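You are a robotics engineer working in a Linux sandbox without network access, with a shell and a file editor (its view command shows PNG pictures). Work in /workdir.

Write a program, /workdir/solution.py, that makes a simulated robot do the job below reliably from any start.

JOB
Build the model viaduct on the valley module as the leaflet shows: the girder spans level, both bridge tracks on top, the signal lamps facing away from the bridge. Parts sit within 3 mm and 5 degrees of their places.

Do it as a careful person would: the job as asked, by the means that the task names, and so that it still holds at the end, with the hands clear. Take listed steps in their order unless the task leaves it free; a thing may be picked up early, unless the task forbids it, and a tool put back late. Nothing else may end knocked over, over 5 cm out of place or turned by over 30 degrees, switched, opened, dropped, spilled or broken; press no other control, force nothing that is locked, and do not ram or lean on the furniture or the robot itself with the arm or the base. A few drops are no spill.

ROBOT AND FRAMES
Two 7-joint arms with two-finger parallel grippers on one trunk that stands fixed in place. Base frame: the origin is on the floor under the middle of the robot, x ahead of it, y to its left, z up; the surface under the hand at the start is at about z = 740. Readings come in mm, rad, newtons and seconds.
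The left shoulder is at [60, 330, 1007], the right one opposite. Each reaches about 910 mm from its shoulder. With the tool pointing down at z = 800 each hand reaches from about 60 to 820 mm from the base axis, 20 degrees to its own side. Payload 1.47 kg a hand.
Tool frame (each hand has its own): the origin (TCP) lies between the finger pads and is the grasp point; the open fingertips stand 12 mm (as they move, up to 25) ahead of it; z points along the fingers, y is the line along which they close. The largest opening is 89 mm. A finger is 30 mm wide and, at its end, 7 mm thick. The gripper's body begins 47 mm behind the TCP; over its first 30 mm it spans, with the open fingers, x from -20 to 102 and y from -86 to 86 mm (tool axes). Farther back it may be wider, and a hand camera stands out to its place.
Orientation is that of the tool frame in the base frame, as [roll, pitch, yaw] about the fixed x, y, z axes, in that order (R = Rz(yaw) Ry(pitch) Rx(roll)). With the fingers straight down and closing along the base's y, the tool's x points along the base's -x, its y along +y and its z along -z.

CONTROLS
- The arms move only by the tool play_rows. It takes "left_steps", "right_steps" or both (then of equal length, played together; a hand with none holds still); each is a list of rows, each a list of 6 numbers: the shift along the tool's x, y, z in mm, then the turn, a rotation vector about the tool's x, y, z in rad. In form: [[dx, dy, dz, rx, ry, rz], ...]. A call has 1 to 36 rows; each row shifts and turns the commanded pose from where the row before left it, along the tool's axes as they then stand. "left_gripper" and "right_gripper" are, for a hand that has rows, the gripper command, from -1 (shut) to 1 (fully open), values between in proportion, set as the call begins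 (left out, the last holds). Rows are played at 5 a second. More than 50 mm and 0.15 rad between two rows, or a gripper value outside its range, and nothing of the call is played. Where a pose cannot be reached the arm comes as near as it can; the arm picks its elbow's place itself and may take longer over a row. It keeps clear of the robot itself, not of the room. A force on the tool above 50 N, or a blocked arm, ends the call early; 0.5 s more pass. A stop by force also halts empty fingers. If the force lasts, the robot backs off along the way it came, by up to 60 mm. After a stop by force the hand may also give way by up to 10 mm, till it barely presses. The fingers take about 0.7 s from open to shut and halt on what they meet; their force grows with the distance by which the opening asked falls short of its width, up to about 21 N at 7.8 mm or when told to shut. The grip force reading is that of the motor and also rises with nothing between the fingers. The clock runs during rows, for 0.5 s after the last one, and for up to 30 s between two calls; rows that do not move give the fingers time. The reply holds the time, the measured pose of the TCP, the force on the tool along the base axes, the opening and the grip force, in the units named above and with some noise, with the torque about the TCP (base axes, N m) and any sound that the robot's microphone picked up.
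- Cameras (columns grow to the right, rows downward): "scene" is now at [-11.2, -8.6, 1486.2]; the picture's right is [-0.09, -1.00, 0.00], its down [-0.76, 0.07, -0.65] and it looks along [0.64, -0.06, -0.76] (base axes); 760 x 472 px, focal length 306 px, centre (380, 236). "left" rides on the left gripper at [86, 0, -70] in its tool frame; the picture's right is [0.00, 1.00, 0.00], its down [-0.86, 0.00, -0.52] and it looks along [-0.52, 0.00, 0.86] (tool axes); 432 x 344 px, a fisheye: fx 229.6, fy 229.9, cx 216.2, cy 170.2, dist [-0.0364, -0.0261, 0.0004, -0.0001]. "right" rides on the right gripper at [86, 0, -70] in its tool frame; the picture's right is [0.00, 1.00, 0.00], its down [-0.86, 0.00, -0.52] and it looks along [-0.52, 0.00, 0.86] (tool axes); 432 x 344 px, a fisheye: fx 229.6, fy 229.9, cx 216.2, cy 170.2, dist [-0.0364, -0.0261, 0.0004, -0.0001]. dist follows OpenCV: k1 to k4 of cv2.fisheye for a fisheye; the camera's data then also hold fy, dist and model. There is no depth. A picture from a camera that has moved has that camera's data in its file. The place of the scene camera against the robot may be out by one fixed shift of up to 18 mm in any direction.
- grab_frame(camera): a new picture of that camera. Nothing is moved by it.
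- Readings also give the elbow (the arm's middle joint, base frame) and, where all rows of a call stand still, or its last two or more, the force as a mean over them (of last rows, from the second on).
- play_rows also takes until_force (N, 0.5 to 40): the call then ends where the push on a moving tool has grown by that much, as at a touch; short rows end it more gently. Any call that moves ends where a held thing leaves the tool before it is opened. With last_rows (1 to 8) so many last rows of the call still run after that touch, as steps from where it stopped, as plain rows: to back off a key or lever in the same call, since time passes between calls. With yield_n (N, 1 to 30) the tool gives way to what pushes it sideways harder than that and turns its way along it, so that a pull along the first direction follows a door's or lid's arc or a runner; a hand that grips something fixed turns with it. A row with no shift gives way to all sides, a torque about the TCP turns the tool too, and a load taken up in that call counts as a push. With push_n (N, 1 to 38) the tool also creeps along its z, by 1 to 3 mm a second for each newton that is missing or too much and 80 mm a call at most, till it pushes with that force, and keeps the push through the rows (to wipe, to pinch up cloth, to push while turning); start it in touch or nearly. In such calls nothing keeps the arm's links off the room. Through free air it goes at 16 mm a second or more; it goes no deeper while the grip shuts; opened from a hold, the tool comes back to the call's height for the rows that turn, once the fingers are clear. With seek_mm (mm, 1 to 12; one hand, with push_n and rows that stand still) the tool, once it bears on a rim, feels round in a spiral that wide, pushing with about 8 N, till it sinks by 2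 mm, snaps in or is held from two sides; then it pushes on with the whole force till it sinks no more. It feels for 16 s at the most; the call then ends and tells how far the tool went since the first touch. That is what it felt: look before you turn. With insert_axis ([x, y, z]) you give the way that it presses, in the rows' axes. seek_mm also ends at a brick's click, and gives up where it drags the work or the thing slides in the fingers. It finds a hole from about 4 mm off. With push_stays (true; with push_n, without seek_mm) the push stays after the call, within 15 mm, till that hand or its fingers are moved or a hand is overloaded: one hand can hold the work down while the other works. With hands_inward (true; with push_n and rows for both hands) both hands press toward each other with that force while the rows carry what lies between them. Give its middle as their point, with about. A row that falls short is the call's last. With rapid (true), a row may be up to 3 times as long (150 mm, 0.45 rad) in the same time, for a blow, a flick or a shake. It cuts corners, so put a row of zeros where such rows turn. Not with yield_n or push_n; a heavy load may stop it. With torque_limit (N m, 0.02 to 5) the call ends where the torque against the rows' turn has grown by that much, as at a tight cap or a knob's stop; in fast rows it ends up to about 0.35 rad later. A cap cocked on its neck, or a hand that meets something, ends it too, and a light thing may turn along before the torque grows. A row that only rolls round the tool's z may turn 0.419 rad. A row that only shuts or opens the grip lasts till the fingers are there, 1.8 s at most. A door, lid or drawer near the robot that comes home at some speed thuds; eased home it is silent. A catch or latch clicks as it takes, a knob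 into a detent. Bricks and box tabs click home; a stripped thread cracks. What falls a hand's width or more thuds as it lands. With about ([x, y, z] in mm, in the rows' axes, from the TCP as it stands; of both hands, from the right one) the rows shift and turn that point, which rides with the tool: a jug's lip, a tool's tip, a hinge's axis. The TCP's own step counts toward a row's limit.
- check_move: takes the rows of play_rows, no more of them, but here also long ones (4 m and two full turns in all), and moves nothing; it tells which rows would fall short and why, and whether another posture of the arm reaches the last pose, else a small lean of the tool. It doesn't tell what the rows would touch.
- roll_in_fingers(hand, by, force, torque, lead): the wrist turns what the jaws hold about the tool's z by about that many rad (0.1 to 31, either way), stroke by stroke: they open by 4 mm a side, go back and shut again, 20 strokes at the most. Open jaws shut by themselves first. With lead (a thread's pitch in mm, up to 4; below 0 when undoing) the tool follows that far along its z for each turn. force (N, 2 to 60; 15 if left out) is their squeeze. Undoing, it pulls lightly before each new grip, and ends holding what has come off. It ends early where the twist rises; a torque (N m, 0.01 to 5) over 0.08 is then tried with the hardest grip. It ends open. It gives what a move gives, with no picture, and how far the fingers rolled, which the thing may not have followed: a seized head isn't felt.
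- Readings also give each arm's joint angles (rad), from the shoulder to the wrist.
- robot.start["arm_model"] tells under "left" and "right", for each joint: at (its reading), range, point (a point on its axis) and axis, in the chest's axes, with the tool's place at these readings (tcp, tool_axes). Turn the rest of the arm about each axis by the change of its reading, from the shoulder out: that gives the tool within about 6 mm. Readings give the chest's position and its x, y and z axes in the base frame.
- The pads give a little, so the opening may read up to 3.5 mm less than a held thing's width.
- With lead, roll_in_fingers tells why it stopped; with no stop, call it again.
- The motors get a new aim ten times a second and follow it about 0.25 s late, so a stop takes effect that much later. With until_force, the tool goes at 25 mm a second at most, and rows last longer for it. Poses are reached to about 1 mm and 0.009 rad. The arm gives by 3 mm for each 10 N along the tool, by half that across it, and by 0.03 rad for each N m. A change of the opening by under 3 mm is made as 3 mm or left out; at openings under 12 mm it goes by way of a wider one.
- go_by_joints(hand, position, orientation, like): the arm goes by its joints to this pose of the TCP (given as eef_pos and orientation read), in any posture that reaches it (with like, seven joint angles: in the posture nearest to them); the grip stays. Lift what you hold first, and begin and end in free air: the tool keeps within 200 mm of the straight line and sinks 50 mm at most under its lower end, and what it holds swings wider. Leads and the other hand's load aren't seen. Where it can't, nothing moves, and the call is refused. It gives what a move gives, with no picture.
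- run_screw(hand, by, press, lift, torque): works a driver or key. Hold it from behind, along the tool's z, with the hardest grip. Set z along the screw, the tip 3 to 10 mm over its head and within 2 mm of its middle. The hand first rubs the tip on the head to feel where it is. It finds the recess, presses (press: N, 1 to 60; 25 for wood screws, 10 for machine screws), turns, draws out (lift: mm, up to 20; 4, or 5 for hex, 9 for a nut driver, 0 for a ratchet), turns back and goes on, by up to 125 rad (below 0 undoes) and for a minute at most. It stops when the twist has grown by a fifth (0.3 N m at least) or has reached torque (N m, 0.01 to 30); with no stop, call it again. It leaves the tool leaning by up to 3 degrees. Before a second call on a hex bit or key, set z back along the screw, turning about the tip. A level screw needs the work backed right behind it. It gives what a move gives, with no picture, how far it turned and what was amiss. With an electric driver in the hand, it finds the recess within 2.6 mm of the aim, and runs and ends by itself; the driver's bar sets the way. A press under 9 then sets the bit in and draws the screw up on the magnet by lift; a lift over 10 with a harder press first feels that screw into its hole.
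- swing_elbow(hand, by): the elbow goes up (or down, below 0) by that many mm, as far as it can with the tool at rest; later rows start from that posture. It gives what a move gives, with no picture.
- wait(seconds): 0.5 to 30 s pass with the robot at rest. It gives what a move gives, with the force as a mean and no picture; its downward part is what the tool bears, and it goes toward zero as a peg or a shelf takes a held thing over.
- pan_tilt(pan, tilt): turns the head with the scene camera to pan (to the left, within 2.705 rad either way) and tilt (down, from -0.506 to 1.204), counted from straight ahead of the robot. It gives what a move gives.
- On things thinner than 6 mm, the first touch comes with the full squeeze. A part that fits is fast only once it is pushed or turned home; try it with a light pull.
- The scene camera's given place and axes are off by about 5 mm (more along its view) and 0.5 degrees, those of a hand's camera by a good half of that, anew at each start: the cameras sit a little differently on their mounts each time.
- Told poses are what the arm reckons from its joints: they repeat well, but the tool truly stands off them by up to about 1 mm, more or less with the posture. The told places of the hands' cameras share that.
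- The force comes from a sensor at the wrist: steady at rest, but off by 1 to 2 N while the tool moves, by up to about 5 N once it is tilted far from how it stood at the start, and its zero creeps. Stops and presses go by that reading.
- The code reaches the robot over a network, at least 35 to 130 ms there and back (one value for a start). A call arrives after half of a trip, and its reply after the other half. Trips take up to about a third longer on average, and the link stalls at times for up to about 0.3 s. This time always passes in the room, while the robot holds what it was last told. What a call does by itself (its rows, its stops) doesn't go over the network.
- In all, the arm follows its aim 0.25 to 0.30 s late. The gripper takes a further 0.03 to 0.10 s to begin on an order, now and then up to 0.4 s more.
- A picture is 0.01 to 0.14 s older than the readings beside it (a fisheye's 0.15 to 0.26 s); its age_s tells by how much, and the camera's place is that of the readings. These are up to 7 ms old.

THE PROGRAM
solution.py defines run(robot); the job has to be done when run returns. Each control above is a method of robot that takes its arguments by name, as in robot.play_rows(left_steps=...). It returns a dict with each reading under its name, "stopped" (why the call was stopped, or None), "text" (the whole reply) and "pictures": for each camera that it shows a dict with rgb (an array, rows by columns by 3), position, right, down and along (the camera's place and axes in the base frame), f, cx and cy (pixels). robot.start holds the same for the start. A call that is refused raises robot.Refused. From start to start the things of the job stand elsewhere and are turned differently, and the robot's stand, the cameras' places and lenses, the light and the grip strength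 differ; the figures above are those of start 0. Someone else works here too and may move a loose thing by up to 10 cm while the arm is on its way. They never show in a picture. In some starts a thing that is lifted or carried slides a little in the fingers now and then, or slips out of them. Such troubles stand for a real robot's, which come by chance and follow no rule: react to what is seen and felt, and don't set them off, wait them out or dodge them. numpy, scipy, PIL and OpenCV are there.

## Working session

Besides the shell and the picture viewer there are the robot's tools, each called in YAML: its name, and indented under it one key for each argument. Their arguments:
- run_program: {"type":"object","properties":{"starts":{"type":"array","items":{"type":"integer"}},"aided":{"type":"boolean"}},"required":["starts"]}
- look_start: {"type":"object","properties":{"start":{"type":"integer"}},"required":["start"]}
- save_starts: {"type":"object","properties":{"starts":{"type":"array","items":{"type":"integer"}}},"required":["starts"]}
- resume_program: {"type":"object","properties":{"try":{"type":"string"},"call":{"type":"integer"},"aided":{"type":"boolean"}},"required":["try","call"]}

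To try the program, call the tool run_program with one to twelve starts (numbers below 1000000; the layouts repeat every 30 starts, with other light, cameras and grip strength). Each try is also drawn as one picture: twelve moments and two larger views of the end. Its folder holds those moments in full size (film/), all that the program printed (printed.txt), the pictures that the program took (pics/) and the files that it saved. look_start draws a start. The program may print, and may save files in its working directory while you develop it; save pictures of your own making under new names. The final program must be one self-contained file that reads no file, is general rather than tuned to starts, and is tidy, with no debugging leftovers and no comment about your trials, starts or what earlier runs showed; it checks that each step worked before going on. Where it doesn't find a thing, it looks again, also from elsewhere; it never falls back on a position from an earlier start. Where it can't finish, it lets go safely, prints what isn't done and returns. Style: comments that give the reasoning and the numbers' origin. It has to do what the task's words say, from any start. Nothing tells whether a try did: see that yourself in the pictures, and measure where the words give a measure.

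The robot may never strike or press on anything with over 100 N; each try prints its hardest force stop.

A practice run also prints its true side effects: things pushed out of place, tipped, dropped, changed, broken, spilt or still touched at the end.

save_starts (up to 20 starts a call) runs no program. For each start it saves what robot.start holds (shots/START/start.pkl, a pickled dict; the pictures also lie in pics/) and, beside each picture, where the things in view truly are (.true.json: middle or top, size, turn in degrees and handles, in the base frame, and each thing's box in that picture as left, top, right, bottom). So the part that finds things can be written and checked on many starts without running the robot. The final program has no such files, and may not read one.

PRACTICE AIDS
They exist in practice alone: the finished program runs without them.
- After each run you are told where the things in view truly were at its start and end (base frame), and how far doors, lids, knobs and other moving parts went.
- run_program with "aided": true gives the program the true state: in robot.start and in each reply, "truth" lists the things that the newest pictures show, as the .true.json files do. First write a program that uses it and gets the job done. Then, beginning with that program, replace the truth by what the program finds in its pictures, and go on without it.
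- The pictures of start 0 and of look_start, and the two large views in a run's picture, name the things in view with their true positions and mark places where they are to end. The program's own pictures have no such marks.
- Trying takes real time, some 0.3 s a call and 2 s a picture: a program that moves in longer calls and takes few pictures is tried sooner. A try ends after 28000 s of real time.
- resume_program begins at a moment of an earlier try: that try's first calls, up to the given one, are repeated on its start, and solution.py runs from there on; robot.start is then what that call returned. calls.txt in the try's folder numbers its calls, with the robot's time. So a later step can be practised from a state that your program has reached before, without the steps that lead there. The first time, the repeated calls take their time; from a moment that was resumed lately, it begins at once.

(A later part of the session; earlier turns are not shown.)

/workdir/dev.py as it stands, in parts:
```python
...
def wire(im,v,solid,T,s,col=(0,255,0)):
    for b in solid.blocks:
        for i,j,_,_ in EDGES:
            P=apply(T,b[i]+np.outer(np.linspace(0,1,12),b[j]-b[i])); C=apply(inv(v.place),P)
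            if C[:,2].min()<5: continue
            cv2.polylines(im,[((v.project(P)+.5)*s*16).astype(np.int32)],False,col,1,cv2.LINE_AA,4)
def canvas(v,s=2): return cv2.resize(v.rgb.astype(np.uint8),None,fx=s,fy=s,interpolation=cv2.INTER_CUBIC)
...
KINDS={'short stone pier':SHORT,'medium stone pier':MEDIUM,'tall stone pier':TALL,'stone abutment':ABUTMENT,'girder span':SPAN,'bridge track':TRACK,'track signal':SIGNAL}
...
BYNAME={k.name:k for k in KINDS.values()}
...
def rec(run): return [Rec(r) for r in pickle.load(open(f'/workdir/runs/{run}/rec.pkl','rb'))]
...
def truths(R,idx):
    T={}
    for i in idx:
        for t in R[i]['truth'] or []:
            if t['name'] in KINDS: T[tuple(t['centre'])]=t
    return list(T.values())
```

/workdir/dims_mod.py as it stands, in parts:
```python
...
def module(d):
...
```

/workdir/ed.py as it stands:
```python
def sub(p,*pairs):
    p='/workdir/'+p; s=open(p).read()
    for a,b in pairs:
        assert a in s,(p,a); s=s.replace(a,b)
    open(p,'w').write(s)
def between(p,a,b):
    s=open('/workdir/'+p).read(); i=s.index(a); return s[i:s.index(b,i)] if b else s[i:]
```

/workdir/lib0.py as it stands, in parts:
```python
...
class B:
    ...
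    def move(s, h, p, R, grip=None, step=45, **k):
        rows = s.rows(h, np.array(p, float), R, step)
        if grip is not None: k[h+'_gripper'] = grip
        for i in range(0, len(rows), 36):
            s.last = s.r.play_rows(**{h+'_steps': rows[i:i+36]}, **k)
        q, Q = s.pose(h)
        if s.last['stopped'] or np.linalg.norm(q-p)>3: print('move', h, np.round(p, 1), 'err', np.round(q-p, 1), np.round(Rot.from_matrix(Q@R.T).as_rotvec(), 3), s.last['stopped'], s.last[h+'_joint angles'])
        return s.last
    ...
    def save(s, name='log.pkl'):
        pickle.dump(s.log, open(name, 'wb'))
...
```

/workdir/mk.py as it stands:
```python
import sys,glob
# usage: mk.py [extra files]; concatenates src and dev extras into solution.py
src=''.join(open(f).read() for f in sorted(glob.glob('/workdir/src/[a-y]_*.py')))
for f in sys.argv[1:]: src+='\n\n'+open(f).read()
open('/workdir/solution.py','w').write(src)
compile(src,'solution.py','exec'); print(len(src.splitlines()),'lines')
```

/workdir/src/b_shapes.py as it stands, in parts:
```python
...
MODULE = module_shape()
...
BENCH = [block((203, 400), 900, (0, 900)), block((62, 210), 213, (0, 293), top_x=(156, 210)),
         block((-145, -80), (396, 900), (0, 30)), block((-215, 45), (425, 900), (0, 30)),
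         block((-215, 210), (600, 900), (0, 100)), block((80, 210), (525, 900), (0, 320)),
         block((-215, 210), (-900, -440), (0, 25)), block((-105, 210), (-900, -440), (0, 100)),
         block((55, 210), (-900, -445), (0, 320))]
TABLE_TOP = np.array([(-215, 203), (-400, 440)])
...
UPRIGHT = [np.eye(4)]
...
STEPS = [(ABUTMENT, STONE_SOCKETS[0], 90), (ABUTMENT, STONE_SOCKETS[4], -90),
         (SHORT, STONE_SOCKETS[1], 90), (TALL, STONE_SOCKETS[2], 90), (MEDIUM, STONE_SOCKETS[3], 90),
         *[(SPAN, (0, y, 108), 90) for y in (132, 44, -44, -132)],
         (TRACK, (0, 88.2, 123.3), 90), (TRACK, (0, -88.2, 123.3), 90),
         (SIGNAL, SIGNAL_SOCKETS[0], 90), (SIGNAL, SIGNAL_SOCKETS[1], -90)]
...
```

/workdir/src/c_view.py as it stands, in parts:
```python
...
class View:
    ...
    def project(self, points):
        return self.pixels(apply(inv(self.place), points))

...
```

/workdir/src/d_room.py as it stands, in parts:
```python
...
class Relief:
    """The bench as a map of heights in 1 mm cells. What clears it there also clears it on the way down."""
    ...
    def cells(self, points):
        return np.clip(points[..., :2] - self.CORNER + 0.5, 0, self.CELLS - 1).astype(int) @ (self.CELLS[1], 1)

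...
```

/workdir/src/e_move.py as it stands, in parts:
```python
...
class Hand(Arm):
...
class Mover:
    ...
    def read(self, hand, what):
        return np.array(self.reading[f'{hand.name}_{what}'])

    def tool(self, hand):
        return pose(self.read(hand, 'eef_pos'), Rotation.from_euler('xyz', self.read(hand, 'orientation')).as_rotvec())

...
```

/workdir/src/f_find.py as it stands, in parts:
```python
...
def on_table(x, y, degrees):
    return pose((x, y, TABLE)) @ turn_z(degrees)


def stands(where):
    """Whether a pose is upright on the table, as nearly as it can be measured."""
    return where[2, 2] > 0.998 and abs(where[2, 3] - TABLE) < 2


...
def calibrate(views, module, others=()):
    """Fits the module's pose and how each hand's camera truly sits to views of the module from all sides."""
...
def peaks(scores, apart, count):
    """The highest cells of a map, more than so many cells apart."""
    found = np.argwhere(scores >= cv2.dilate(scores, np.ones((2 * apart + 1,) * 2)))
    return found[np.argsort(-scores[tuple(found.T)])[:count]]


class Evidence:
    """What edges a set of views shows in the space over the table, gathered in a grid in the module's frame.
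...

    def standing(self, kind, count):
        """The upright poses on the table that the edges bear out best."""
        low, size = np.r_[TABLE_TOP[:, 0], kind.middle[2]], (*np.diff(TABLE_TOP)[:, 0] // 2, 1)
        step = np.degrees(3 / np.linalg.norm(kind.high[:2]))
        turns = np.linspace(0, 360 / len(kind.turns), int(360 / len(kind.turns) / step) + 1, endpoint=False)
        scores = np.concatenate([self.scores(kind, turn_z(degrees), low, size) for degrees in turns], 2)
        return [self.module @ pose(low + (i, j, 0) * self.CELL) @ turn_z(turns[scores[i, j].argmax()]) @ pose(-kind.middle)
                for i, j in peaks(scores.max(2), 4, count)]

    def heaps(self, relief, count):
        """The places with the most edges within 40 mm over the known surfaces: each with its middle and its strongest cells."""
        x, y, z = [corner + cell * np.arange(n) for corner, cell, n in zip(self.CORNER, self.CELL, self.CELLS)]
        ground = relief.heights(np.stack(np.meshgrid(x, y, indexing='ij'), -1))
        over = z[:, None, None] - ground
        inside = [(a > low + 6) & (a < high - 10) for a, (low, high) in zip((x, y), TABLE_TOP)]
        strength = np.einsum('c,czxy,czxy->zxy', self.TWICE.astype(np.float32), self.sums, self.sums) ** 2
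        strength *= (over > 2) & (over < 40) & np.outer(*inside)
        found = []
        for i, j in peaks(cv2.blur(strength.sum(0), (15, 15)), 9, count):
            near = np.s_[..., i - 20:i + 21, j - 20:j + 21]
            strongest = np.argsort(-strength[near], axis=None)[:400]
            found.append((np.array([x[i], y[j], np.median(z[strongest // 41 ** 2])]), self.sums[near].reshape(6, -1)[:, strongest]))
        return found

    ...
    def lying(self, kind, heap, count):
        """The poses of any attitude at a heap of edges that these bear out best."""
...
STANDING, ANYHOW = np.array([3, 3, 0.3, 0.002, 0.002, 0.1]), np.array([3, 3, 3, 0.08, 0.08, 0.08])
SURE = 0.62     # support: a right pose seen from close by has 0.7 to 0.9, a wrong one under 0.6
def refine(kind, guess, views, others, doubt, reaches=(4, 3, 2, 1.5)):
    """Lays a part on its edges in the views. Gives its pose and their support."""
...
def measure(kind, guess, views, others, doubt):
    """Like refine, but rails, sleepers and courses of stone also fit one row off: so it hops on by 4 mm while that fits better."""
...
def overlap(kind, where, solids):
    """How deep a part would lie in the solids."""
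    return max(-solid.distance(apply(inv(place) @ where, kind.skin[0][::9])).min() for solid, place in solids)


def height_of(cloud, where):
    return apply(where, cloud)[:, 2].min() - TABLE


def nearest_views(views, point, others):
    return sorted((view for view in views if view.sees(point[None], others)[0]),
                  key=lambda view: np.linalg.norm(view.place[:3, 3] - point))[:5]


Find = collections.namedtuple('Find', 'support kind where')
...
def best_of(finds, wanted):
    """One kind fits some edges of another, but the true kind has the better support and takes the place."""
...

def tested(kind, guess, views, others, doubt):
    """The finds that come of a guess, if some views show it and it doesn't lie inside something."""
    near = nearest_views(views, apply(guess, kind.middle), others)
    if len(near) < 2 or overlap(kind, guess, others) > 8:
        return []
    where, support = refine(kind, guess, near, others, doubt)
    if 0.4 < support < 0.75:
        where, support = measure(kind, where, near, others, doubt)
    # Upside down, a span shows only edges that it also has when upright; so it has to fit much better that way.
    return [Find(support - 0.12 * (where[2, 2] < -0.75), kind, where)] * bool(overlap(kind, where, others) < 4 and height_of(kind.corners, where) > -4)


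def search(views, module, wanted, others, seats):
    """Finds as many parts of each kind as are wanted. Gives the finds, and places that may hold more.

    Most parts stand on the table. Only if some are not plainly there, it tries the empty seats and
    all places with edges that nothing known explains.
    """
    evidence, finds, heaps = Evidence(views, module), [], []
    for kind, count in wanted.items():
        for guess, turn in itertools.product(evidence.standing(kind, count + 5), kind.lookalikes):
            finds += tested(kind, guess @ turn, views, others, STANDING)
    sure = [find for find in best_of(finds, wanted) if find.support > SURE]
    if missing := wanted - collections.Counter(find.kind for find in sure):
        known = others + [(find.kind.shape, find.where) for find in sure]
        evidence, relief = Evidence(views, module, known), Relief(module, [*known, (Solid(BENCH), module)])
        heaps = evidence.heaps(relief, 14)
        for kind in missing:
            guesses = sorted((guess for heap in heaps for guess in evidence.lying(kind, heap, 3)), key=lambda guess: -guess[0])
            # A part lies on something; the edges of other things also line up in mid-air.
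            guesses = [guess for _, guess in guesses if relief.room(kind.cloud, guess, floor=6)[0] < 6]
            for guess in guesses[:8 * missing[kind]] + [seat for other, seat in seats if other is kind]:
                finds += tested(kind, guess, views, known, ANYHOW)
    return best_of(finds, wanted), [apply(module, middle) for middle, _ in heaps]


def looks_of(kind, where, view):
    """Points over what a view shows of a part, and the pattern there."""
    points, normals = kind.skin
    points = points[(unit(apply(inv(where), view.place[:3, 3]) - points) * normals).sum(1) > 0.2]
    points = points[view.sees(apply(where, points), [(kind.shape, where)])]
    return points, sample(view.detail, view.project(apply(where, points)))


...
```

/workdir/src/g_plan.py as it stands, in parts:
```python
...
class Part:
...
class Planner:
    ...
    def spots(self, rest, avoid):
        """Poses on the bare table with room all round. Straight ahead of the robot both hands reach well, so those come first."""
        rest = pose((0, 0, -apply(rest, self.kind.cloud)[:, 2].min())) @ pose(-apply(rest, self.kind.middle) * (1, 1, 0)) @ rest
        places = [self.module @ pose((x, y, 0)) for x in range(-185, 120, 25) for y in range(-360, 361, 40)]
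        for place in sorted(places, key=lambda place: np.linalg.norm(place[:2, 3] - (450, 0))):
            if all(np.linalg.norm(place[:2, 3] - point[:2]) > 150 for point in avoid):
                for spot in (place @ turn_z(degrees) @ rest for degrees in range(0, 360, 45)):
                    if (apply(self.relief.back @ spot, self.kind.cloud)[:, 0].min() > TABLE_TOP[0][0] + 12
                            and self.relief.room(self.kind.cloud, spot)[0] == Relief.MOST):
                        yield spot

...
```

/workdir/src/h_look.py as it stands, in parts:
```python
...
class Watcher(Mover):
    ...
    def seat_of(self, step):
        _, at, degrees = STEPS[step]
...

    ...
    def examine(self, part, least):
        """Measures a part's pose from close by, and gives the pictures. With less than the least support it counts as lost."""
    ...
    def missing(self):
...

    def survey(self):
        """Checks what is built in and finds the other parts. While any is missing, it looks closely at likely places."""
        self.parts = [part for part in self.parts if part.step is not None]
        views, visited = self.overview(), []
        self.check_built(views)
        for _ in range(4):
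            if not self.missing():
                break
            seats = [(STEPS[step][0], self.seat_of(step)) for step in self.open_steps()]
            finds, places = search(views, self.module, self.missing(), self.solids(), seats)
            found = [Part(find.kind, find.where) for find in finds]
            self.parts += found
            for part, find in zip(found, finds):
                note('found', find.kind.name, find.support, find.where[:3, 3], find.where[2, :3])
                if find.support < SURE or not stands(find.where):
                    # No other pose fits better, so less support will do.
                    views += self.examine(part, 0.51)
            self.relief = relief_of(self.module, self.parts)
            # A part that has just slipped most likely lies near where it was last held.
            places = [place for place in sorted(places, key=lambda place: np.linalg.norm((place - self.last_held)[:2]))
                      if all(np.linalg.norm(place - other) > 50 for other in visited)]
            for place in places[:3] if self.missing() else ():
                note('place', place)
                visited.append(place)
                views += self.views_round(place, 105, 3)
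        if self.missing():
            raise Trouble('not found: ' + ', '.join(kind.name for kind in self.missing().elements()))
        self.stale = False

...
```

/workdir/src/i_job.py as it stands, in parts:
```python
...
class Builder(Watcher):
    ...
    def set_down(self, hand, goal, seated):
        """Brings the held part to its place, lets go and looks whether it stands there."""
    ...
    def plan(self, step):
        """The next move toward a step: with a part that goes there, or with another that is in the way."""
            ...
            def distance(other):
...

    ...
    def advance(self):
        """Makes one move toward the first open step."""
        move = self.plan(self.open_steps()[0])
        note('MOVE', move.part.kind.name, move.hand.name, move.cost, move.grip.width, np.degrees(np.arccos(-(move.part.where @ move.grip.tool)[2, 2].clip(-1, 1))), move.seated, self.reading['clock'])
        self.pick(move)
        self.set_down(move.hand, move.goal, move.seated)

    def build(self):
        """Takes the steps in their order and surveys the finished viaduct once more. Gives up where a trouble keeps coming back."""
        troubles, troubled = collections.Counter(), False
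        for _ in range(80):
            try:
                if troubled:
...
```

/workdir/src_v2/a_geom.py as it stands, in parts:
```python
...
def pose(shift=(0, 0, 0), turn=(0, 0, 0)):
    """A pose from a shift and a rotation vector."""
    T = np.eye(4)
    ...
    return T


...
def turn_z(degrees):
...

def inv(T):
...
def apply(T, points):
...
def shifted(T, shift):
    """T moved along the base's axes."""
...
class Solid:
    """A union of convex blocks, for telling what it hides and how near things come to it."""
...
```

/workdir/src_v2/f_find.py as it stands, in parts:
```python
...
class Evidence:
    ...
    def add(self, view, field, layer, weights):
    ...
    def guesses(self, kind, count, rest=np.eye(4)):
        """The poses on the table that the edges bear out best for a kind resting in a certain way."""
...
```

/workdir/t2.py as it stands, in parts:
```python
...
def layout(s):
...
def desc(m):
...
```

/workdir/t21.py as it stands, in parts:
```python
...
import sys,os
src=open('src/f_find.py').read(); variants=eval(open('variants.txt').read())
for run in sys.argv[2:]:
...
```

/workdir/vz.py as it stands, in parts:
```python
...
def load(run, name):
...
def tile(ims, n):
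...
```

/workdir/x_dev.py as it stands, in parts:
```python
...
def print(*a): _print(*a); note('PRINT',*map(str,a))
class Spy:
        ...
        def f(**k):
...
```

View /workdir/v/a.png

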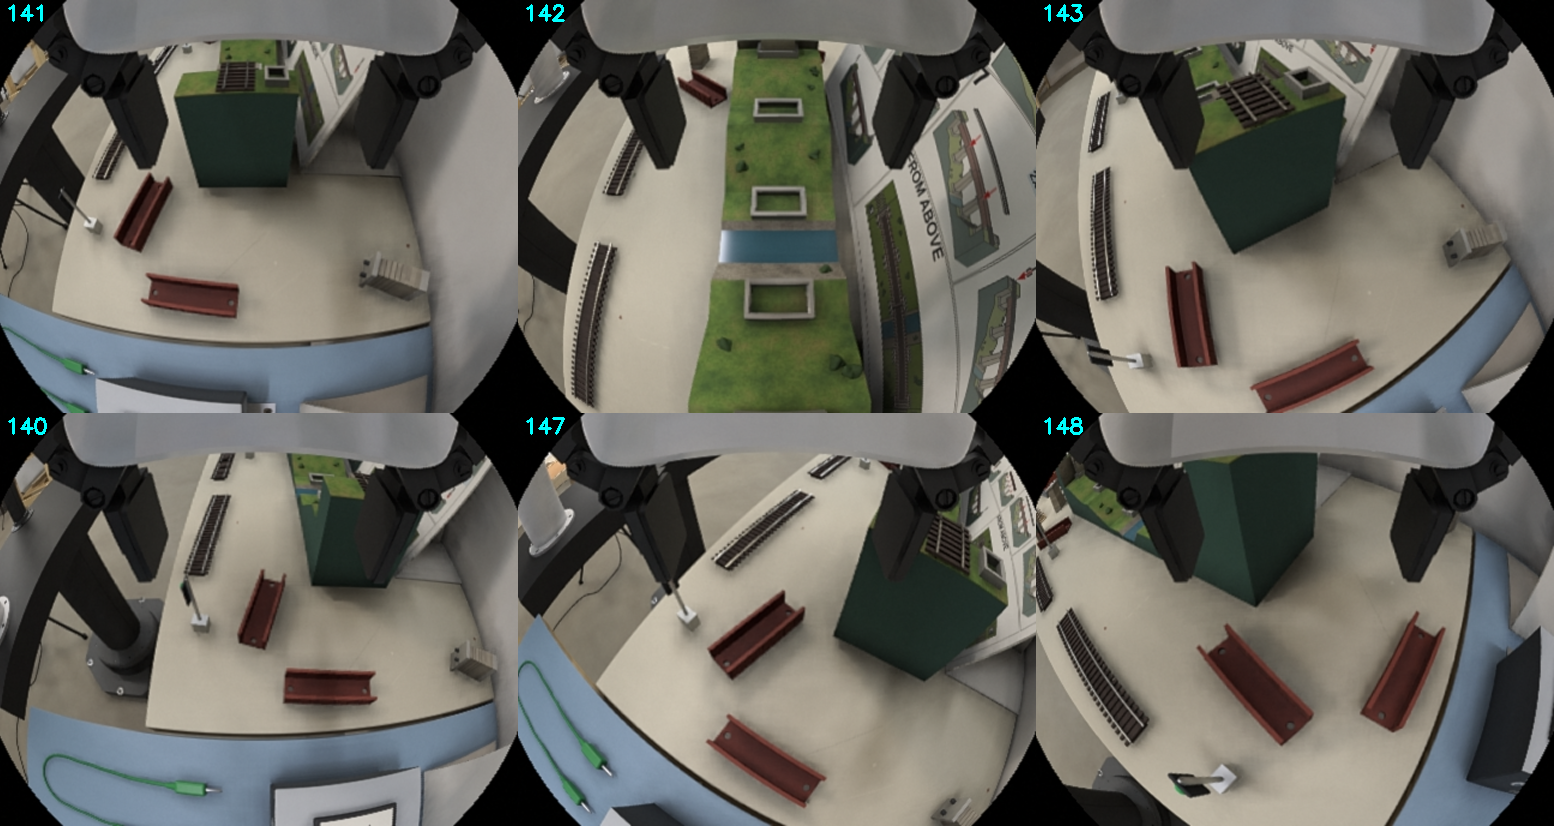

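```bash
cd /workdir && cat > t26.py <<'EOF'
exec(open('/workdir/dev.py').read())
import sys
run=sys.argv[1]; idx=eval(sys.argv[2]); kind=eval(sys.argv[3])
R=rec(run); V=[R[i]['view'] for i in idx]; last=R[idx[-1]+1]; M=last['module']
T=[t for t in truths(R,idx) if KINDS[t['name']] is kind and (t['tilt']>0 or t['foot_top_z'][0]>741)]; print([(t['centre'],t['tilt'],t['yaw']) for t in T]); c=np.array(T[-1]['centre'],float)
known=[(MODULE,M)]+[(BYNAME[a].shape,w) for a,w,_ in last['parts'] if np.linalg.norm(apply(w,BYNAME[a].middle)-c)>8]
t=time.time(); ev=Evidence(V,M,known); rel=Relief(M,[*known,(Solid(BENCH),M)]); H=ev.heaps(rel,14); print(time.time()-t,'true',apply(inv(M),c))
print([h[0].astype(int).tolist() for h in H])
G=[]
for n,h in enumerate(H):
    for s,g in ev.lying(kind,h,3): G.append((s,n,np.linalg.norm(apply(g,kind.middle)-c),rel.room(kind.cloud,g,floor=6)[0],g))
for s,n,d,room,g in sorted(G,key=lambda a:-a[0])[:10]: print(f'{s:.1f} h{n} d{d:.0f} room{room}',g[2,:3],[f'{f.support:.2f}' for f in tested(kind,g,V,known,ANYHOW)])
print('at truth')
i=((apply(inv(M),c)-ev.CORNER)/2).astype(int); cells=ev.sums[:,1:12,i[0]-15:i[0]+16,i[1]-15:i[1]+16].reshape(6,-1); cells=cells[:,np.argsort(-(cells**2).sum(0))[:400]]
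for s,g in ev.lying(kind,(apply(inv(M),c),cells),3): print(f'{s:.1f} d{np.linalg.norm(apply(g,kind.middle)-c):.0f}',g[2,:3],[f'{f.support:.2f}' for f in tested(kind,g,V,known,ANYHOW)])
st=np.einsum('c,czxy,czxy->zxy',ev.TWICE.astype(np.float32),ev.sums,ev.sums)**.5
vz.save('a',np.concatenate([np.dstack([(st[a:b].max(0)[::-1,::-1]*300).clip(0,255).astype(np.uint8)]*3) for a,b in((0,2),(2,6),(6,12))],1))
EOF
OMP_NUM_THREADS=1 python3 t26.py 020_start20 "range(123,143)" SHORT
```

```text
[([793.0, -386.0, 759.0], 90, -113.0)]
3.2459194660186768 true [ 146.3 -346.5   19. ]
[[-42, -378, 24], [178, -258, 24], [62, -72, 36], [-2, -260, 12], [122, -344, 16], [-114, 396, 16], [118, -230, 16], [82, 88, 72], [-76, -282, 8], [178, 302, 24], [178, 352, 24], [14, 414, 12], [-146, -378, 16], [-20, 414, 12]]
18.9 h5 d814 room-1 [-0.8  0.6 -0.2] []
18.2 h5 d814 room-1 [-0.6 -0.8  0.2] []
17.7 h5 d816 room-1 [-0.8 -0.6  0.1] []
14.9 h4 d11 room-1 [-0.6 -0.  -0.8] []
14.8 h2 d296 room-1 [0.9 0.1 0.5] []
14.6 h4 d17 room-1 [-0.6 -0.2 -0.7] []
14.0 h6 d111 room-1 [ 0.8 -0.2  0.6] []
14.0 h13 d808 room-1 [ 0.9  0.3 -0.4] []
14.0 h1 d113 room-1 [-0.6  0.6  0.6] []
13.8 h1 d105 room-1 [-0.6 -0.8  0.2] []
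at truth
12.6 d21 [ 0.7  0.1 -0.7] []
14.3 d11 [ 0.7  0.3 -0.6] []
17.1 d43 [ 0.8 -0.2  0.5] []
```

View /workdir/v/a.png

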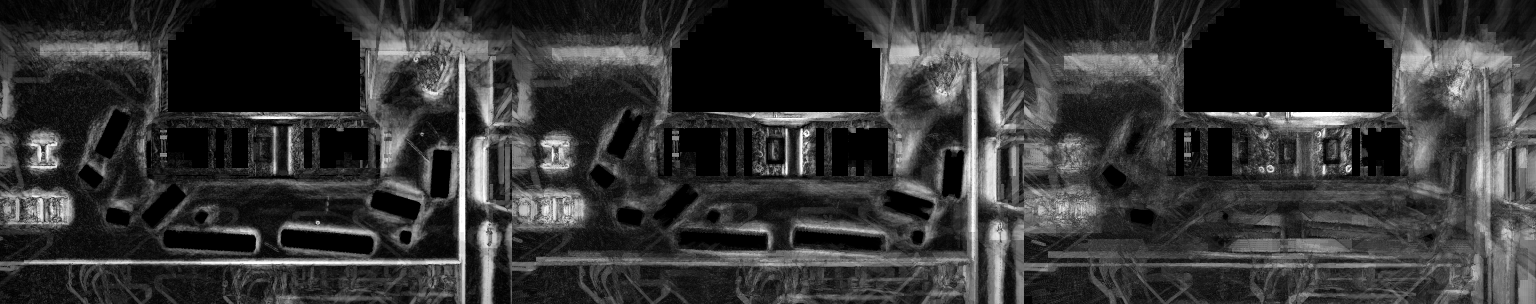

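```bash
cd /workdir && cat > e1.py <<'EOF'
from ed import *
sub('src/f_find.py',(between('src/f_find.py','    def standing(self','    def heaps'),'''    def resting(self, kind, rest, count):
        """The poses in which the edges best bear out a part that rests so on the table."""
        corners, whole = apply(rest, kind.corners - kind.middle), 360 / (len(kind.turns) if abs(rest[2, 2]) > 0.9 else 1)
        low, size = np.r_[TABLE_TOP[:, 0], -corners[:, 2].min()], (*np.diff(TABLE_TOP)[:, 0] // 2, 1)
        # From one turn to the next no corner moves by more than 3 mm.
        turns = np.linspace(0, whole, int(np.radians(whole) * np.linalg.norm(corners[:, :2], axis=1).max() / 3) + 1, endpoint=False)
        scores = np.concatenate([self.scores(kind, turn_z(degrees) @ rest, low, size) for degrees in turns], 2)
        return [self.module @ pose(low + (i, j, 0) * self.CELL) @ turn_z(turns[scores[i, j].argmax()]) @ rest @ pose(-kind.middle)
                for i, j in peaks(scores.max(2), 4, count)]

'''),
("evidence.standing(kind, count + 5)","evidence.resting(kind, UPRIGHT[0], count + 5)"),
("""            for guess in guesses[:8 * missing[kind]] + [seat for other, seat in seats if other is kind]:
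""","""            guesses = guesses[:8 * missing[kind]] + [seat for other, seat in seats if other is kind]
            for guess in guesses + [guess for rest in sum(kind.rests, []) for guess in evidence.resting(kind, rest, 4)]:
"""))
EOF
python3 e1.py
cat > t27.py <<'EOF'
# regression over all recorded surveys that hold a fallen part
exec(open('/workdir/dev.py').read())
import sys,os
def cases():
    out=[]
    for run in sorted(os.listdir('runs')):
        if run[:3]<'012' or not os.path.exists(f'runs/{run}/rec.pkl'): continue
        try: R=pickle.load(open(f'runs/{run}/rec.pkl','rb'))
        except Exception: continue
        ok=[r['module'] is not None and r['opening']>85 and all(b for _,_,b in r['parts']) and bool(r['truth']) for r in R]; seen=set()
        i=0
        while i<len(R):
            j=i
            while j<len(R) and ok[j] and j-i<20: j+=1
            if j-i>=15:
                M=R[j-1]['module']; F=[]
                for t in truths(R,range(i,j)):
                    k=KINDS[t['name']]
                    if t['centre'][2]>700 and (t['tilt']>3 or t['foot_top_z'][0]>742) and min(np.linalg.norm(apply(M@pose(at),k.middle)-t['centre']) for kk,at,_ in STEPS if kk is k)>8 and tuple(t['centre']) not in seen:
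                        F.append(t); seen.add(tuple(t['centre']))
                if F: out.append((run,i,j,F))
            i=max(j,i+1)
    return out
if sys.argv[1]=='make':
    C=cases(); pickle.dump(C,open('cases.pkl','wb')); print(len(C)); sys.exit()
C=pickle.load(open('cases.pkl','rb'))
for n in eval(sys.argv[1]):
    if n>=len(C): break
    run,i,j,F=C[n]; R=rec(run); V=[R[a]['view'] for a in range(i,j)]; M=R[j-1]['module']; P=[(BYNAME[a],w) for a,w,_ in R[j-1]['parts']]; del R
    others=[(MODULE,M)]+[(k.shape,w) for k,w in P]; M,_=calibrate(V,M,others[1:]); others[0]=(MODULE,M)
    wanted=collections.Counter(k for k,_,_ in STEPS)-collections.Counter(k for k,_ in P); t0=time.time()
    finds,places=search(V,M,wanted,others,[(k,M@pose(at)@turn_z(a)) for k,at,a in STEPS if all(np.linalg.norm(w[:3,3]-apply(M,at))>5 for _,w in P)])
    for t in F:
        k=KINDS[t['name']]; c=np.array(t['centre'],float)
        d,f=min([(np.linalg.norm(apply(f.where,k.middle)-c),f) for f in finds if f.kind is k],key=lambda a:a[0],default=(999,None))
        print(n,run,i,k.name[:3],apply(inv(M),c).astype(int),f"t{t['tilt']}",f'OK {f.support:.2f} d{d:.0f} t{np.degrees(np.arccos(f.where[2,2])):.0f}' if d<8 else f'MISS d{d:.0f} place{min([np.linalg.norm((p-c)[:2]) for p in places]+[999]):.0f}',f'{len(finds)}/{sum(wanted.values())} {time.time()-t0:.0f}s',flush=True)
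EOF
export OMP_NUM_THREADS=1; python3 t27.py make; (python3 t27.py "range(0,60,2)" > o0 2>&1 & python3 t27.py "range(1,60,2)" > o1 2>&1; wait); sort -n o0 o1
```

```text
9
0 017_start2 65 gir [ -72 -241   14] t90 OK 0.85 d1 t89 5/5 29s
1 017_start5 60 med [-141  146   16] t97 OK 0.75 d2 t97 8/9 40s
2 017_start6 82 med [  0 -57  39] t125 MISS d999 place999 7/7 11s
3 019_start13 49 abu [   5 -104   50] t113 OK 0.83 d2 t113 12/12 34s
4 020_start19 26 abu [ 70 355  12] t90 OK 0.82 d1 t90 13/13 55s
5 020_start19 78 abu [-66  -4  13] t88 OK 0.77 d2 t88 12/12 53s
6 020_start20 30 abu [-127    0   17] t76 MISS d352 place5 13/13 36s
7 020_start20 77 abu [-134  -43   12] t90 OK 0.82 d0 t90 13/13 38s
8 020_start20 123 sho [ 146 -346   19] t90 OK 0.82 d1 t89 11/11 33s
```

```bash
cd /workdir && sed -n '/#30/,/#77/p' runs/020_start20/notes.txt | grep -v "^  found\|^  built" | cut -c1-330 | tail -32; cat > t28.py <<'EOF'
exec(open('/workdir/dev.py').read())
import sys
# close-ups with the believed pose of one kind drawn in
R=rec(sys.argv[1]); kind=eval(sys.argv[3]); ims=[]; s=3
for i in eval(sys.argv[2]):
    r=R[i]; v=r['view']; im=canvas(v,s)
    W=[v.tool@r['hold']] if r['held']==kind.name else sorted([w for a,w,_ in r['parts'] if a==kind.name],key=lambda w:np.linalg.norm(w[:3,3]-v.tool[:3,3]))[:1]
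    c=v.project(apply(W[0],kind.middle))*s if W else np.array([216,150])*s
    if W: wire(im,v,kind.rough,W[0],s,(255,255,0))
    h=int(sys.argv[4]) if len(sys.argv)>4 else 170
    im=np.ascontiguousarray(cv2.getRectSubPix(im,(2*h,2*h),tuple(map(float,c)))[::-1,::-1]); cv2.putText(im,str(i),(5,20),0,.7,(0,255,255),2); ims.append(im)
vz.save('a',vz.tile(ims,4))
EOF
python3 t28.py 020_start20 "[59,60,61,62,69,70,71,72]" ABUTMENT
```

```text
  place [824.6 -293.6 764.0] | #360 | #361
  place [824.6 -417.6 764.0] | #362
  place [496.6 -231.6 748.0] | #363 | #364 | #365
  place [716.6 -111.6 776.0] | #366 | #367 | #368
  place [728.7 50.4 814.0] | #369 | #370 | #371
  place [824.7 264.4 764.0] | #372 | #373
PRINT not found: short pier | #374 | #375 | #376 | #377 | #378 | #379 | #380 | #381 | #382 | #383 | #384 | #385 | #386 | #387 | #388 | #389 | #390 | #391 | #392 | #393
survey 20 [646.6 -39.6] 0.00 0.86
  place [644.8 -299.6 752.0] | #394 | #395 | #396
  place [570.8 -319.7 748.0] | #397 | #398 | #399
  place [608.9 -417.7 764.0] | #400 | #401 | #402
  place [758.8 -269.6 752.0] | #403 | #404
  place [768.8 -389.6 752.0] | #405 | #406
  place [824.8 -299.5 760.0] | #407
  place [708.9 -417.6 752.0] | #408 | #409 | #410
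  place [492.9 -417.7 752.0] | #411 | #412 | #413
  place [494.8 -229.7 748.0] | #414 | #415 | #416
  place [824.9 -417.5 756.0] | #417
  place [718.7 -111.6 776.0] | #418 | #419 | #420
  place [728.6 50.4 816.0] | #421 | #422 | #423
PRINT not found: short pier
PRINT Not done: step 3 (short pier).
PRINT Not done: step 4 (tall pier).
PRINT Not done: step 5 (medium pier).
PRINT Not done: step 6 (girder span).
PRINT Not done: step 7 (girder span).
PRINT Not done: step 8 (girder span).
PRINT Not done: step 9 (girder span).
PRINT Not done: step 10 (bridge track).
PRINT Not done: step 11 (bridge track).
PRINT Not done: step 12 (signal).
PRINT Not done: step 13 (signal).
```

View /workdir/v/a.png

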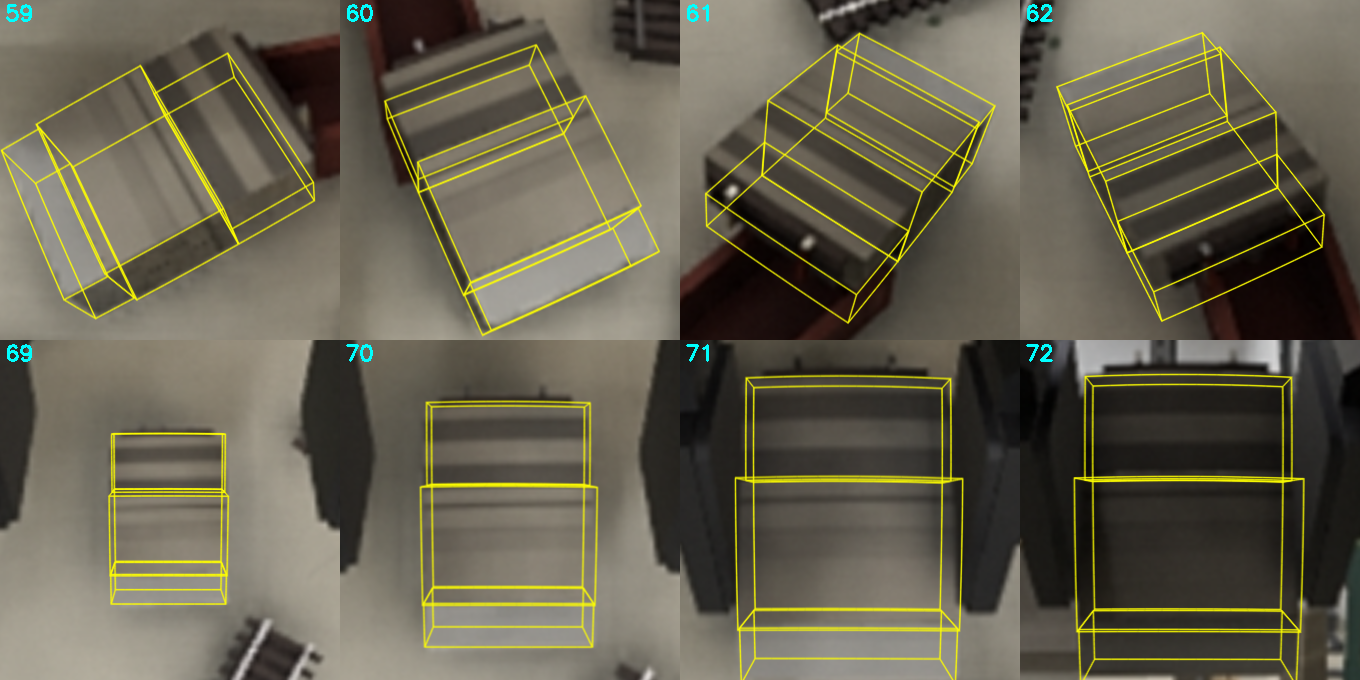

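```bash
cd /workdir && cat > e1.py <<'EOF'
from ed import *
sub('src/f_find.py',
(between('src/f_find.py','def tested','def looks_of'),'''def tested(kind, guess, views, others, doubt):
    """The finds that come of a guess and of its lookalikes, if some views show it and it doesn't lie inside something."""
    near, finds = nearest_views(views, apply(guess, kind.middle), others), []
    for turn in kind.lookalikes if len(near) > 1 and overlap(kind, guess, others) < 8 else ():
        where, support = refine(kind, guess @ turn, near, others, doubt)
        if 0.4 < support < 0.75:
            where, support = measure(kind, where, near, others, doubt)
        if overlap(kind, where, others) < 4 and height_of(kind.corners, where) > -4:
            # Upside down, a span shows only edges that it also has when upright; so it has to fit much better that way.
            finds.append(Find(support - 0.12 * (where[2, 2] < -0.75), kind, where))
    return finds


def search(views, module, wanted, others, seats):
    """Finds as many parts of each kind as are wanted. Gives the finds, and places that may hold more.

    Most parts stand on the table. Only if some are not plainly there, it tries the other ways to lie
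    on the table, the empty seats, and any attitude at places with edges that nothing known explains.
    """
    evidence, finds, heaps = Evidence(views, module), [], []
    for kind, count in wanted.items():
        for guess in evidence.resting(kind, UPRIGHT[0], count + 5):
            finds += tested(kind, guess, views, others, STANDING)
    sure = [find for find in best_of(finds, wanted) if find.support > SURE]
    if missing := wanted - collections.Counter(find.kind for find in sure):
        known = others + [(find.kind.shape, find.where) for find in sure]
        evidence, relief = Evidence(views, module, known), Relief(module, [*known, (Solid(BENCH), module)])
        heaps = evidence.heaps(relief, 14)
        for kind in missing:
            guesses = sorted((guess for heap in heaps for guess in evidence.lying(kind, heap, 3)), key=lambda guess: -guess[0])
            # A part lies on something; the edges of other things also line up in mid-air.
            guesses = [guess for _, guess in guesses if relief.room(kind.cloud, guess, floor=6)[0] < 6][:8 * missing[kind]]
            guesses += [guess for rest in sum(kind.rests, []) for guess in evidence.resting(kind, rest, 4)]
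            for guess in guesses + [seat for other, seat in seats if other is kind]:
                finds += tested(kind, guess, views, known, ANYHOW)
    return best_of(finds, wanted), [apply(module, middle) for middle, _ in heaps]


'''))
sub('src/h_look.py',("""        for _ in range(4):
            if not self.missing():
                break
            seats""","""        # A part that fits only so-so is taken for found once a search with close views has nothing better.
        for least in (SURE, 0.56, 0.53, 0.51):
            if not self.missing():
                break
            seats"""),
("""                    # No other pose fits better, so less support will do.
                    views += self.examine(part, 0.51)
""","""                    views += self.examine(part, least)
"""))
sub('src/i_job.py',("""        self.set_down(move.hand, move.goal, move.seated)

""","""        self.set_down(move.hand, move.goal, move.seated)
        # A fallen part may have leant on the one that was taken away.
        for part in list(self.parts):
            if part.step is None and part is not move.part and not stands(part.where):
                self.examine(part, 0.56)

"""))
sub('src/g_plan.py',("""        places = [self.module @ pose((x, y, 0)) for x in range(-185, 120, 25) for y in range(-360, 361, 40)]
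        for place in sorted(places, key=lambda place: np.linalg.norm(place[:2, 3] - (450, 0))):
""","""        places = [self.module @ pose((x, y, 0)) for x in range(-185, 120, 25) for y in range(-360, 361, 40)]
        for place in sorted(places, key=lambda place: np.linalg.norm(place[:2, 3] - (450, 0)) + 4 * max(0, self.module[0, 3] - 130 - place[0, 3])):
"""),
("""Straight ahead of the robot both hands reach well, so those come first.\"\"\"""","""

        Those straight ahead of the robot, where both hands reach well, come first; but not those by the
        table's edge, where a part that slips would fall to the floor.
        \"\"\""""))
EOF
python3 e1.py; sed -i 's/with room all round\. $/with room all round./' src/g_plan.py
cat > t29.py <<'EOF'
# planner feasibility for displaced (mode m) or fallen (mode f) parts
exec(open('/workdir/t2.py').read().split("if __name__")[0])
import os
if os.path.exists('lay.pkl'): LAY=pickle.load(open('lay.pkl','rb'))
else:
    LAY=[]
    for s in range(30):
        st,M,parts=layout(s); LAY.append(({k:v for k,v in st.items() if k!='pictures'},M,[(p.kind.name,p.where) for p in parts]))
    pickle.dump(LAY,open('lay.pkl','wb'))
def case(seed,mode):
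    rng=np.random.default_rng(seed); st,M,P=LAY[rng.integers(30)]; n=int(rng.integers(13))
    b=Builder.__new__(Builder); b.hands=[Hand(st,h) for h in('left','right')]; b.module=M; b.parts=[Part(BYNAME[k],w) for k,w in P]
    def first(i): return sorted([p for p in b.parts if p.kind is STEPS[i][0] and p.step is None],key=lambda p:-p.where[1,3])[0]
    if len(P)<13: return None
    for i in range(n): p=first(i); p.where,p.step=b.seat_of(i),i
    p=first(n); k=p.kind; others=[(q.kind.hull,q.where) for q in b.parts if q is not p]
    for _ in range(200):
        a=rng.uniform(0,6.283); way=np.array([np.cos(a),np.sin(a),0])
        if mode=='m': W=shifted(p.where,way*rng.uniform(15,100))@turn_z(rng.uniform(-14,14)); lim=(10,7)
        else:
            rests=sum(k.rests,[]); rest=rests[rng.integers(len(rests))]; rest=pose((0,0,-apply(rest,k.cloud)[:,2].min()))@pose(-apply(rest,k.middle)*(1,1,0))@rest
            t=rng.uniform(0,1)**2; c=p.where[:2,3]*(1-t)+b.seat_of(n)[:2,3]*t+way[:2]*rng.uniform(0,90); W=on_table(*c,rng.uniform(0,360))@rest; lim=(0.5,0.5)
        C=apply(W,k.cloud); L=apply(inv(M),C)
        if L[:,0].min()>-215 and L[:,1].min()>-400 and min(MODULE.distance(L).min(),Solid(BENCH).distance(L).min())>lim[0] and min(s.distance(apply(inv(w),C)).min() for s,w in others)>lim[1]: break
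    else: return None
    p.where=W; return b,n,p,MODULE.distance(L).min()
def solve(b,n):
    o=[]
    for _ in range(6):
        try: m=b.plan(n)
        except Trouble: return o+['X']
        o.append(desc(m)); m.part.where=m.goal; m.part.step=None
        if m.seated:
            m.part.step=n; return o
    return o+['X']
if __name__=='__main__':
  mode=sys.argv[1]
  for seed in eval(sys.argv[2]):
    c=case(seed,mode)
    if c is None: continue
    b,n,p,wall=c; t=time.time(); W=inv(b.module)@p.where; o=solve(b,n)
    # the other part of the kind may have been taken instead
    while o[-1]!='X' and p.step is None and STEPS[n+1][0] is p.kind: n+=1; o+=solve(b,n)
    print(seed,p.kind.name[:3],apply(W,p.kind.middle).astype(int),'up',np.rint(W[2,:3]).astype(int),f'wall{wall:.0f}',*o,f'{time.time()-t:.0f}s',flush=True)
EOF
export OMP_NUM_THREADS=1; python3 t29.py m "[0]"; (timeout 560 python3 t29.py m "range(0,400,2)" > o0 2>&1 & timeout 560 python3 t29.py m "range(1,400,2)" > o1 2>&1; wait); cat o0 o1 | wc -l; grep -h " X\|Error" o0 o1 | cut -c1-150
```

```text
0 gir [  41 -316   10] up [0 0 1] wall43 girr28/0:0.3 0s
400
275 sig [ -70 -213   40] up [0 0 1] wall11 X 0s
```

```bash
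cd /workdir && export OMP_NUM_THREADS=1; cat o0 o1 > om; echo "T-moves $(grep -c 'T' om), askew $(grep -c 'G' om), girder pinch $(grep -c 'gir[lr]3/' om), lean>=45 $(grep -c '/45\|/60' om), signal special $(grep -c 'sig[lr][38]/' om)"; (timeout 570 python3 t29.py f "range(0,400,2)" > o0 2>&1 & timeout 570 python3 t29.py f "range(1,400,2)" > o1 2>&1; wait); cat o0 o1 > of; wc -l of;  grep -h " X\|Error" of | cut -c1-150; awk '{print $2}' of | sort | uniq -c
```

```text
T-moves 36, askew 13, girder pinch 41, lean>=45 2, signal special 3
400 of
14 bri [-135 -180   15] up [ 0 -1  0] wall32 X 0s
42 bri [-130  -99   15] up [ 0 -1  0] wall16 X 0s
46 sig [-12 259   8] up [1 0 0] wall5 sigr14/30:1.7 X 1s
50 bri [-77 -75  15] up [0 1 0] wall14 X 0s
56 bri [-122   96   15] up [0 1 0] wall48 bril31/0:1.1 X 1s
60 med [159 260  19] up [0 1 0] wall66 X 1s
72 bri [-109  -87   15] up [0 1 0] wall22 X 0s
76 bri [-152  -65   15] up [0 1 0] wall65 X 0s
84 bri [-160   76   15] up [ 0 -1  0] wall59 bril31/0:1.1 X 1s
94 tal [138 284  12] up [-1  0  0] wall69 X 0s
96 bri [-171  103   15] up [ 0 -1  0] wall93 bril31/0:1.1 X 1s
100 bri [-103  -84   15] up [0 1 0] wall35 X 0s
114 bri [-131  101   15] up [ 0 -1  0] wall35 bril31/0:1.1 X 1s
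120 sig [-58 250   8] up [1 0 0] wall13 sigr14/30:1.6 X 1s
122 bri [-165  -79   15] up [ 0 -1  0] wall70 X 0s
124 bri [-121  -85   15] up [0 1 0] wall53 X 0s
134 sig [ -70 -228    8] up [1 0 0] wall11 X 0s
144 bri [-173  -84   15] up [0 1 0] wall89 X 0s
146 bri [-125 -115   15] up [ 0 -1  0] wall31 X 0s
170 bri [-101  -79   15] up [ 0 -1  0] wall6 X 0s
178 bri [-74  91   4] up [0 0 1] wall6 brir31/0:1.2 X 1s
196 sig [-60 219  40] up [0 0 1] wall2 sigl14/20:0.9 X 1s
198 bri [-166 -105   15] up [0 1 0] wall77 X 0s
202 med [122 256  19] up [0 1 0] wall43 X 1s
210 bri [-106  121   15] up [0 1 0] wall6 bril31/0:1.1 X 1s
214 abu [ 177 -296   30] up [0 0 1] wall106 X 0s
216 sig [-74 222   8] up [-1  0  0] wall2 sigl14/20:0.9 X 1s
222 med [ 75 266  19] up [ 0 -1  0] wall7 X 1s
236 bri [-105  -77   15] up [ 0 -1  0] wall4 X 0s
262 bri [-128  -65   15] up [ 0 -1  0] wall29 X 0s
272 gir [-64 177  43] up [-1  0  0] wall1 girl3/0:1.5 girl28/0:0.4 girr28/0:0.4 X 4s
274 sig [   5 -264    8] up [1 0 0] wall1 X 0s
276 bri [ -89 -116    4] up [0 0 1] wall6 X 1s
278 bri [-120  151   15] up [ 0 -1  0] wall37 bril31/0:1.1 X 1s
292 bri [-119   92   15] up [ 0 -1  0] wall25 bril31/0:1.1 X 1s
338 bri [-151  101   15] up [ 0 -1  0] wall45 brir31/0:1.2 X 1s
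340 bri [-129 -106   15] up [0 1 0] wall58 X 0s
344 bri [-100  112   15] up [ 0 -1  0] wall29 brir31/0:1.1 X 1s
366 abu [  69 -231   30] up [0 0 1] wall2 X 0s
372 bri [-144   56   15] up [ 0 -1  0] wall28 bril31/0:1.1 X 1s
394 bri [-144  -30   15] up [0 1 0] wall69 X 0s
398 bri [-163  -78   15] up [ 0 -1  0] wall79 X 0s
17 bri [-136  -79   15] up [0 1 0] wall17 X 0s
21 bri [-84 -81   4] up [0 0 1] wall5 X 1s
27 bri [-179  166   15] up [ 0 -1  0] wall103 bril31/0:1.1 X 1s
29 abu [ 46 257  12] up [-1  0  0] wall7 abur38/10:1.7 X 1s
31 sig [  3 273   8] up [1 0 0] wall29 sigl14/30:2.2 X 1s
37 bri [-129   79   15] up [ 0 -1  0] wall52 bril31/0:1.1 X 1s
81 gir [ -7 263  14] up [0 1 0] wall25 girl3/0:2.2G10 girr28/20:1.4 girr28/0:0.3 X 2s
115 bri [-117   97   15] up [0 1 0] wall16 brir31/0:1.1 X 1s
121 gir [  72 -281   14] up [ 0 -1  0] wall40 X 0s
163 bri [-122  -17   15] up [ 0 -1  0] wall39 X 0s
181 bri [-138 -151   15] up [0 1 0] wall39 X 0s
229 sig [-66 219  40] up [0 0 1] wall8 sigl14/30:2.2 X 1s
255 bri [-131 -105   15] up [ 0 -1  0] wall31 X 0s
261 med [  1 372  12] up [1 0 0] wall99 X 0s
271 bri [-128 -100   15] up [0 1 0] wall60 X 0s
289 bri [-100 -151   15] up [ 0 -1  0] wall17 X 0s
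299 bri [-179  126   15] up [0 1 0] wall114 bril31/0:1.1 X 1s
303 sho [  88 -273   12] up [-1  0  0] wall17 X 0s
315 bri [-155 -112   15] up [0 1 0] wall51 X 0s
337 abu [133 281  12] up [-1  0  0] wall55 abur38/10:1.2T abul38/0:0.9 X 2s
343 bri [-139  -89   15] up [ 0 -1  0] wall75 X 0s
345 gir [  48 -267   14] up [ 0 -1  0] wall25 X 0s
353 bri [-153  -67   15] up [ 0 -1  0] wall92 X 0s
365 bri [-143   36   15] up [0 1 0] wall31 bril31/10:1.5 X 1s
369 bri [-152  -88   15] up [ 0 -1  0] wall45 X 0s
371 med [147 261  12] up [1 0 0] wall52 X 0s
381 bri [-119  -96   15] up [0 1 0] wall38 X 0s
     50 abu
     69 bri
    126 gir
     35 med
     23 sho
     70 sig
     27 tal
```

```bash
cd /workdir && python3 mk.py x_dev.py
```

```text
1837 lines
```

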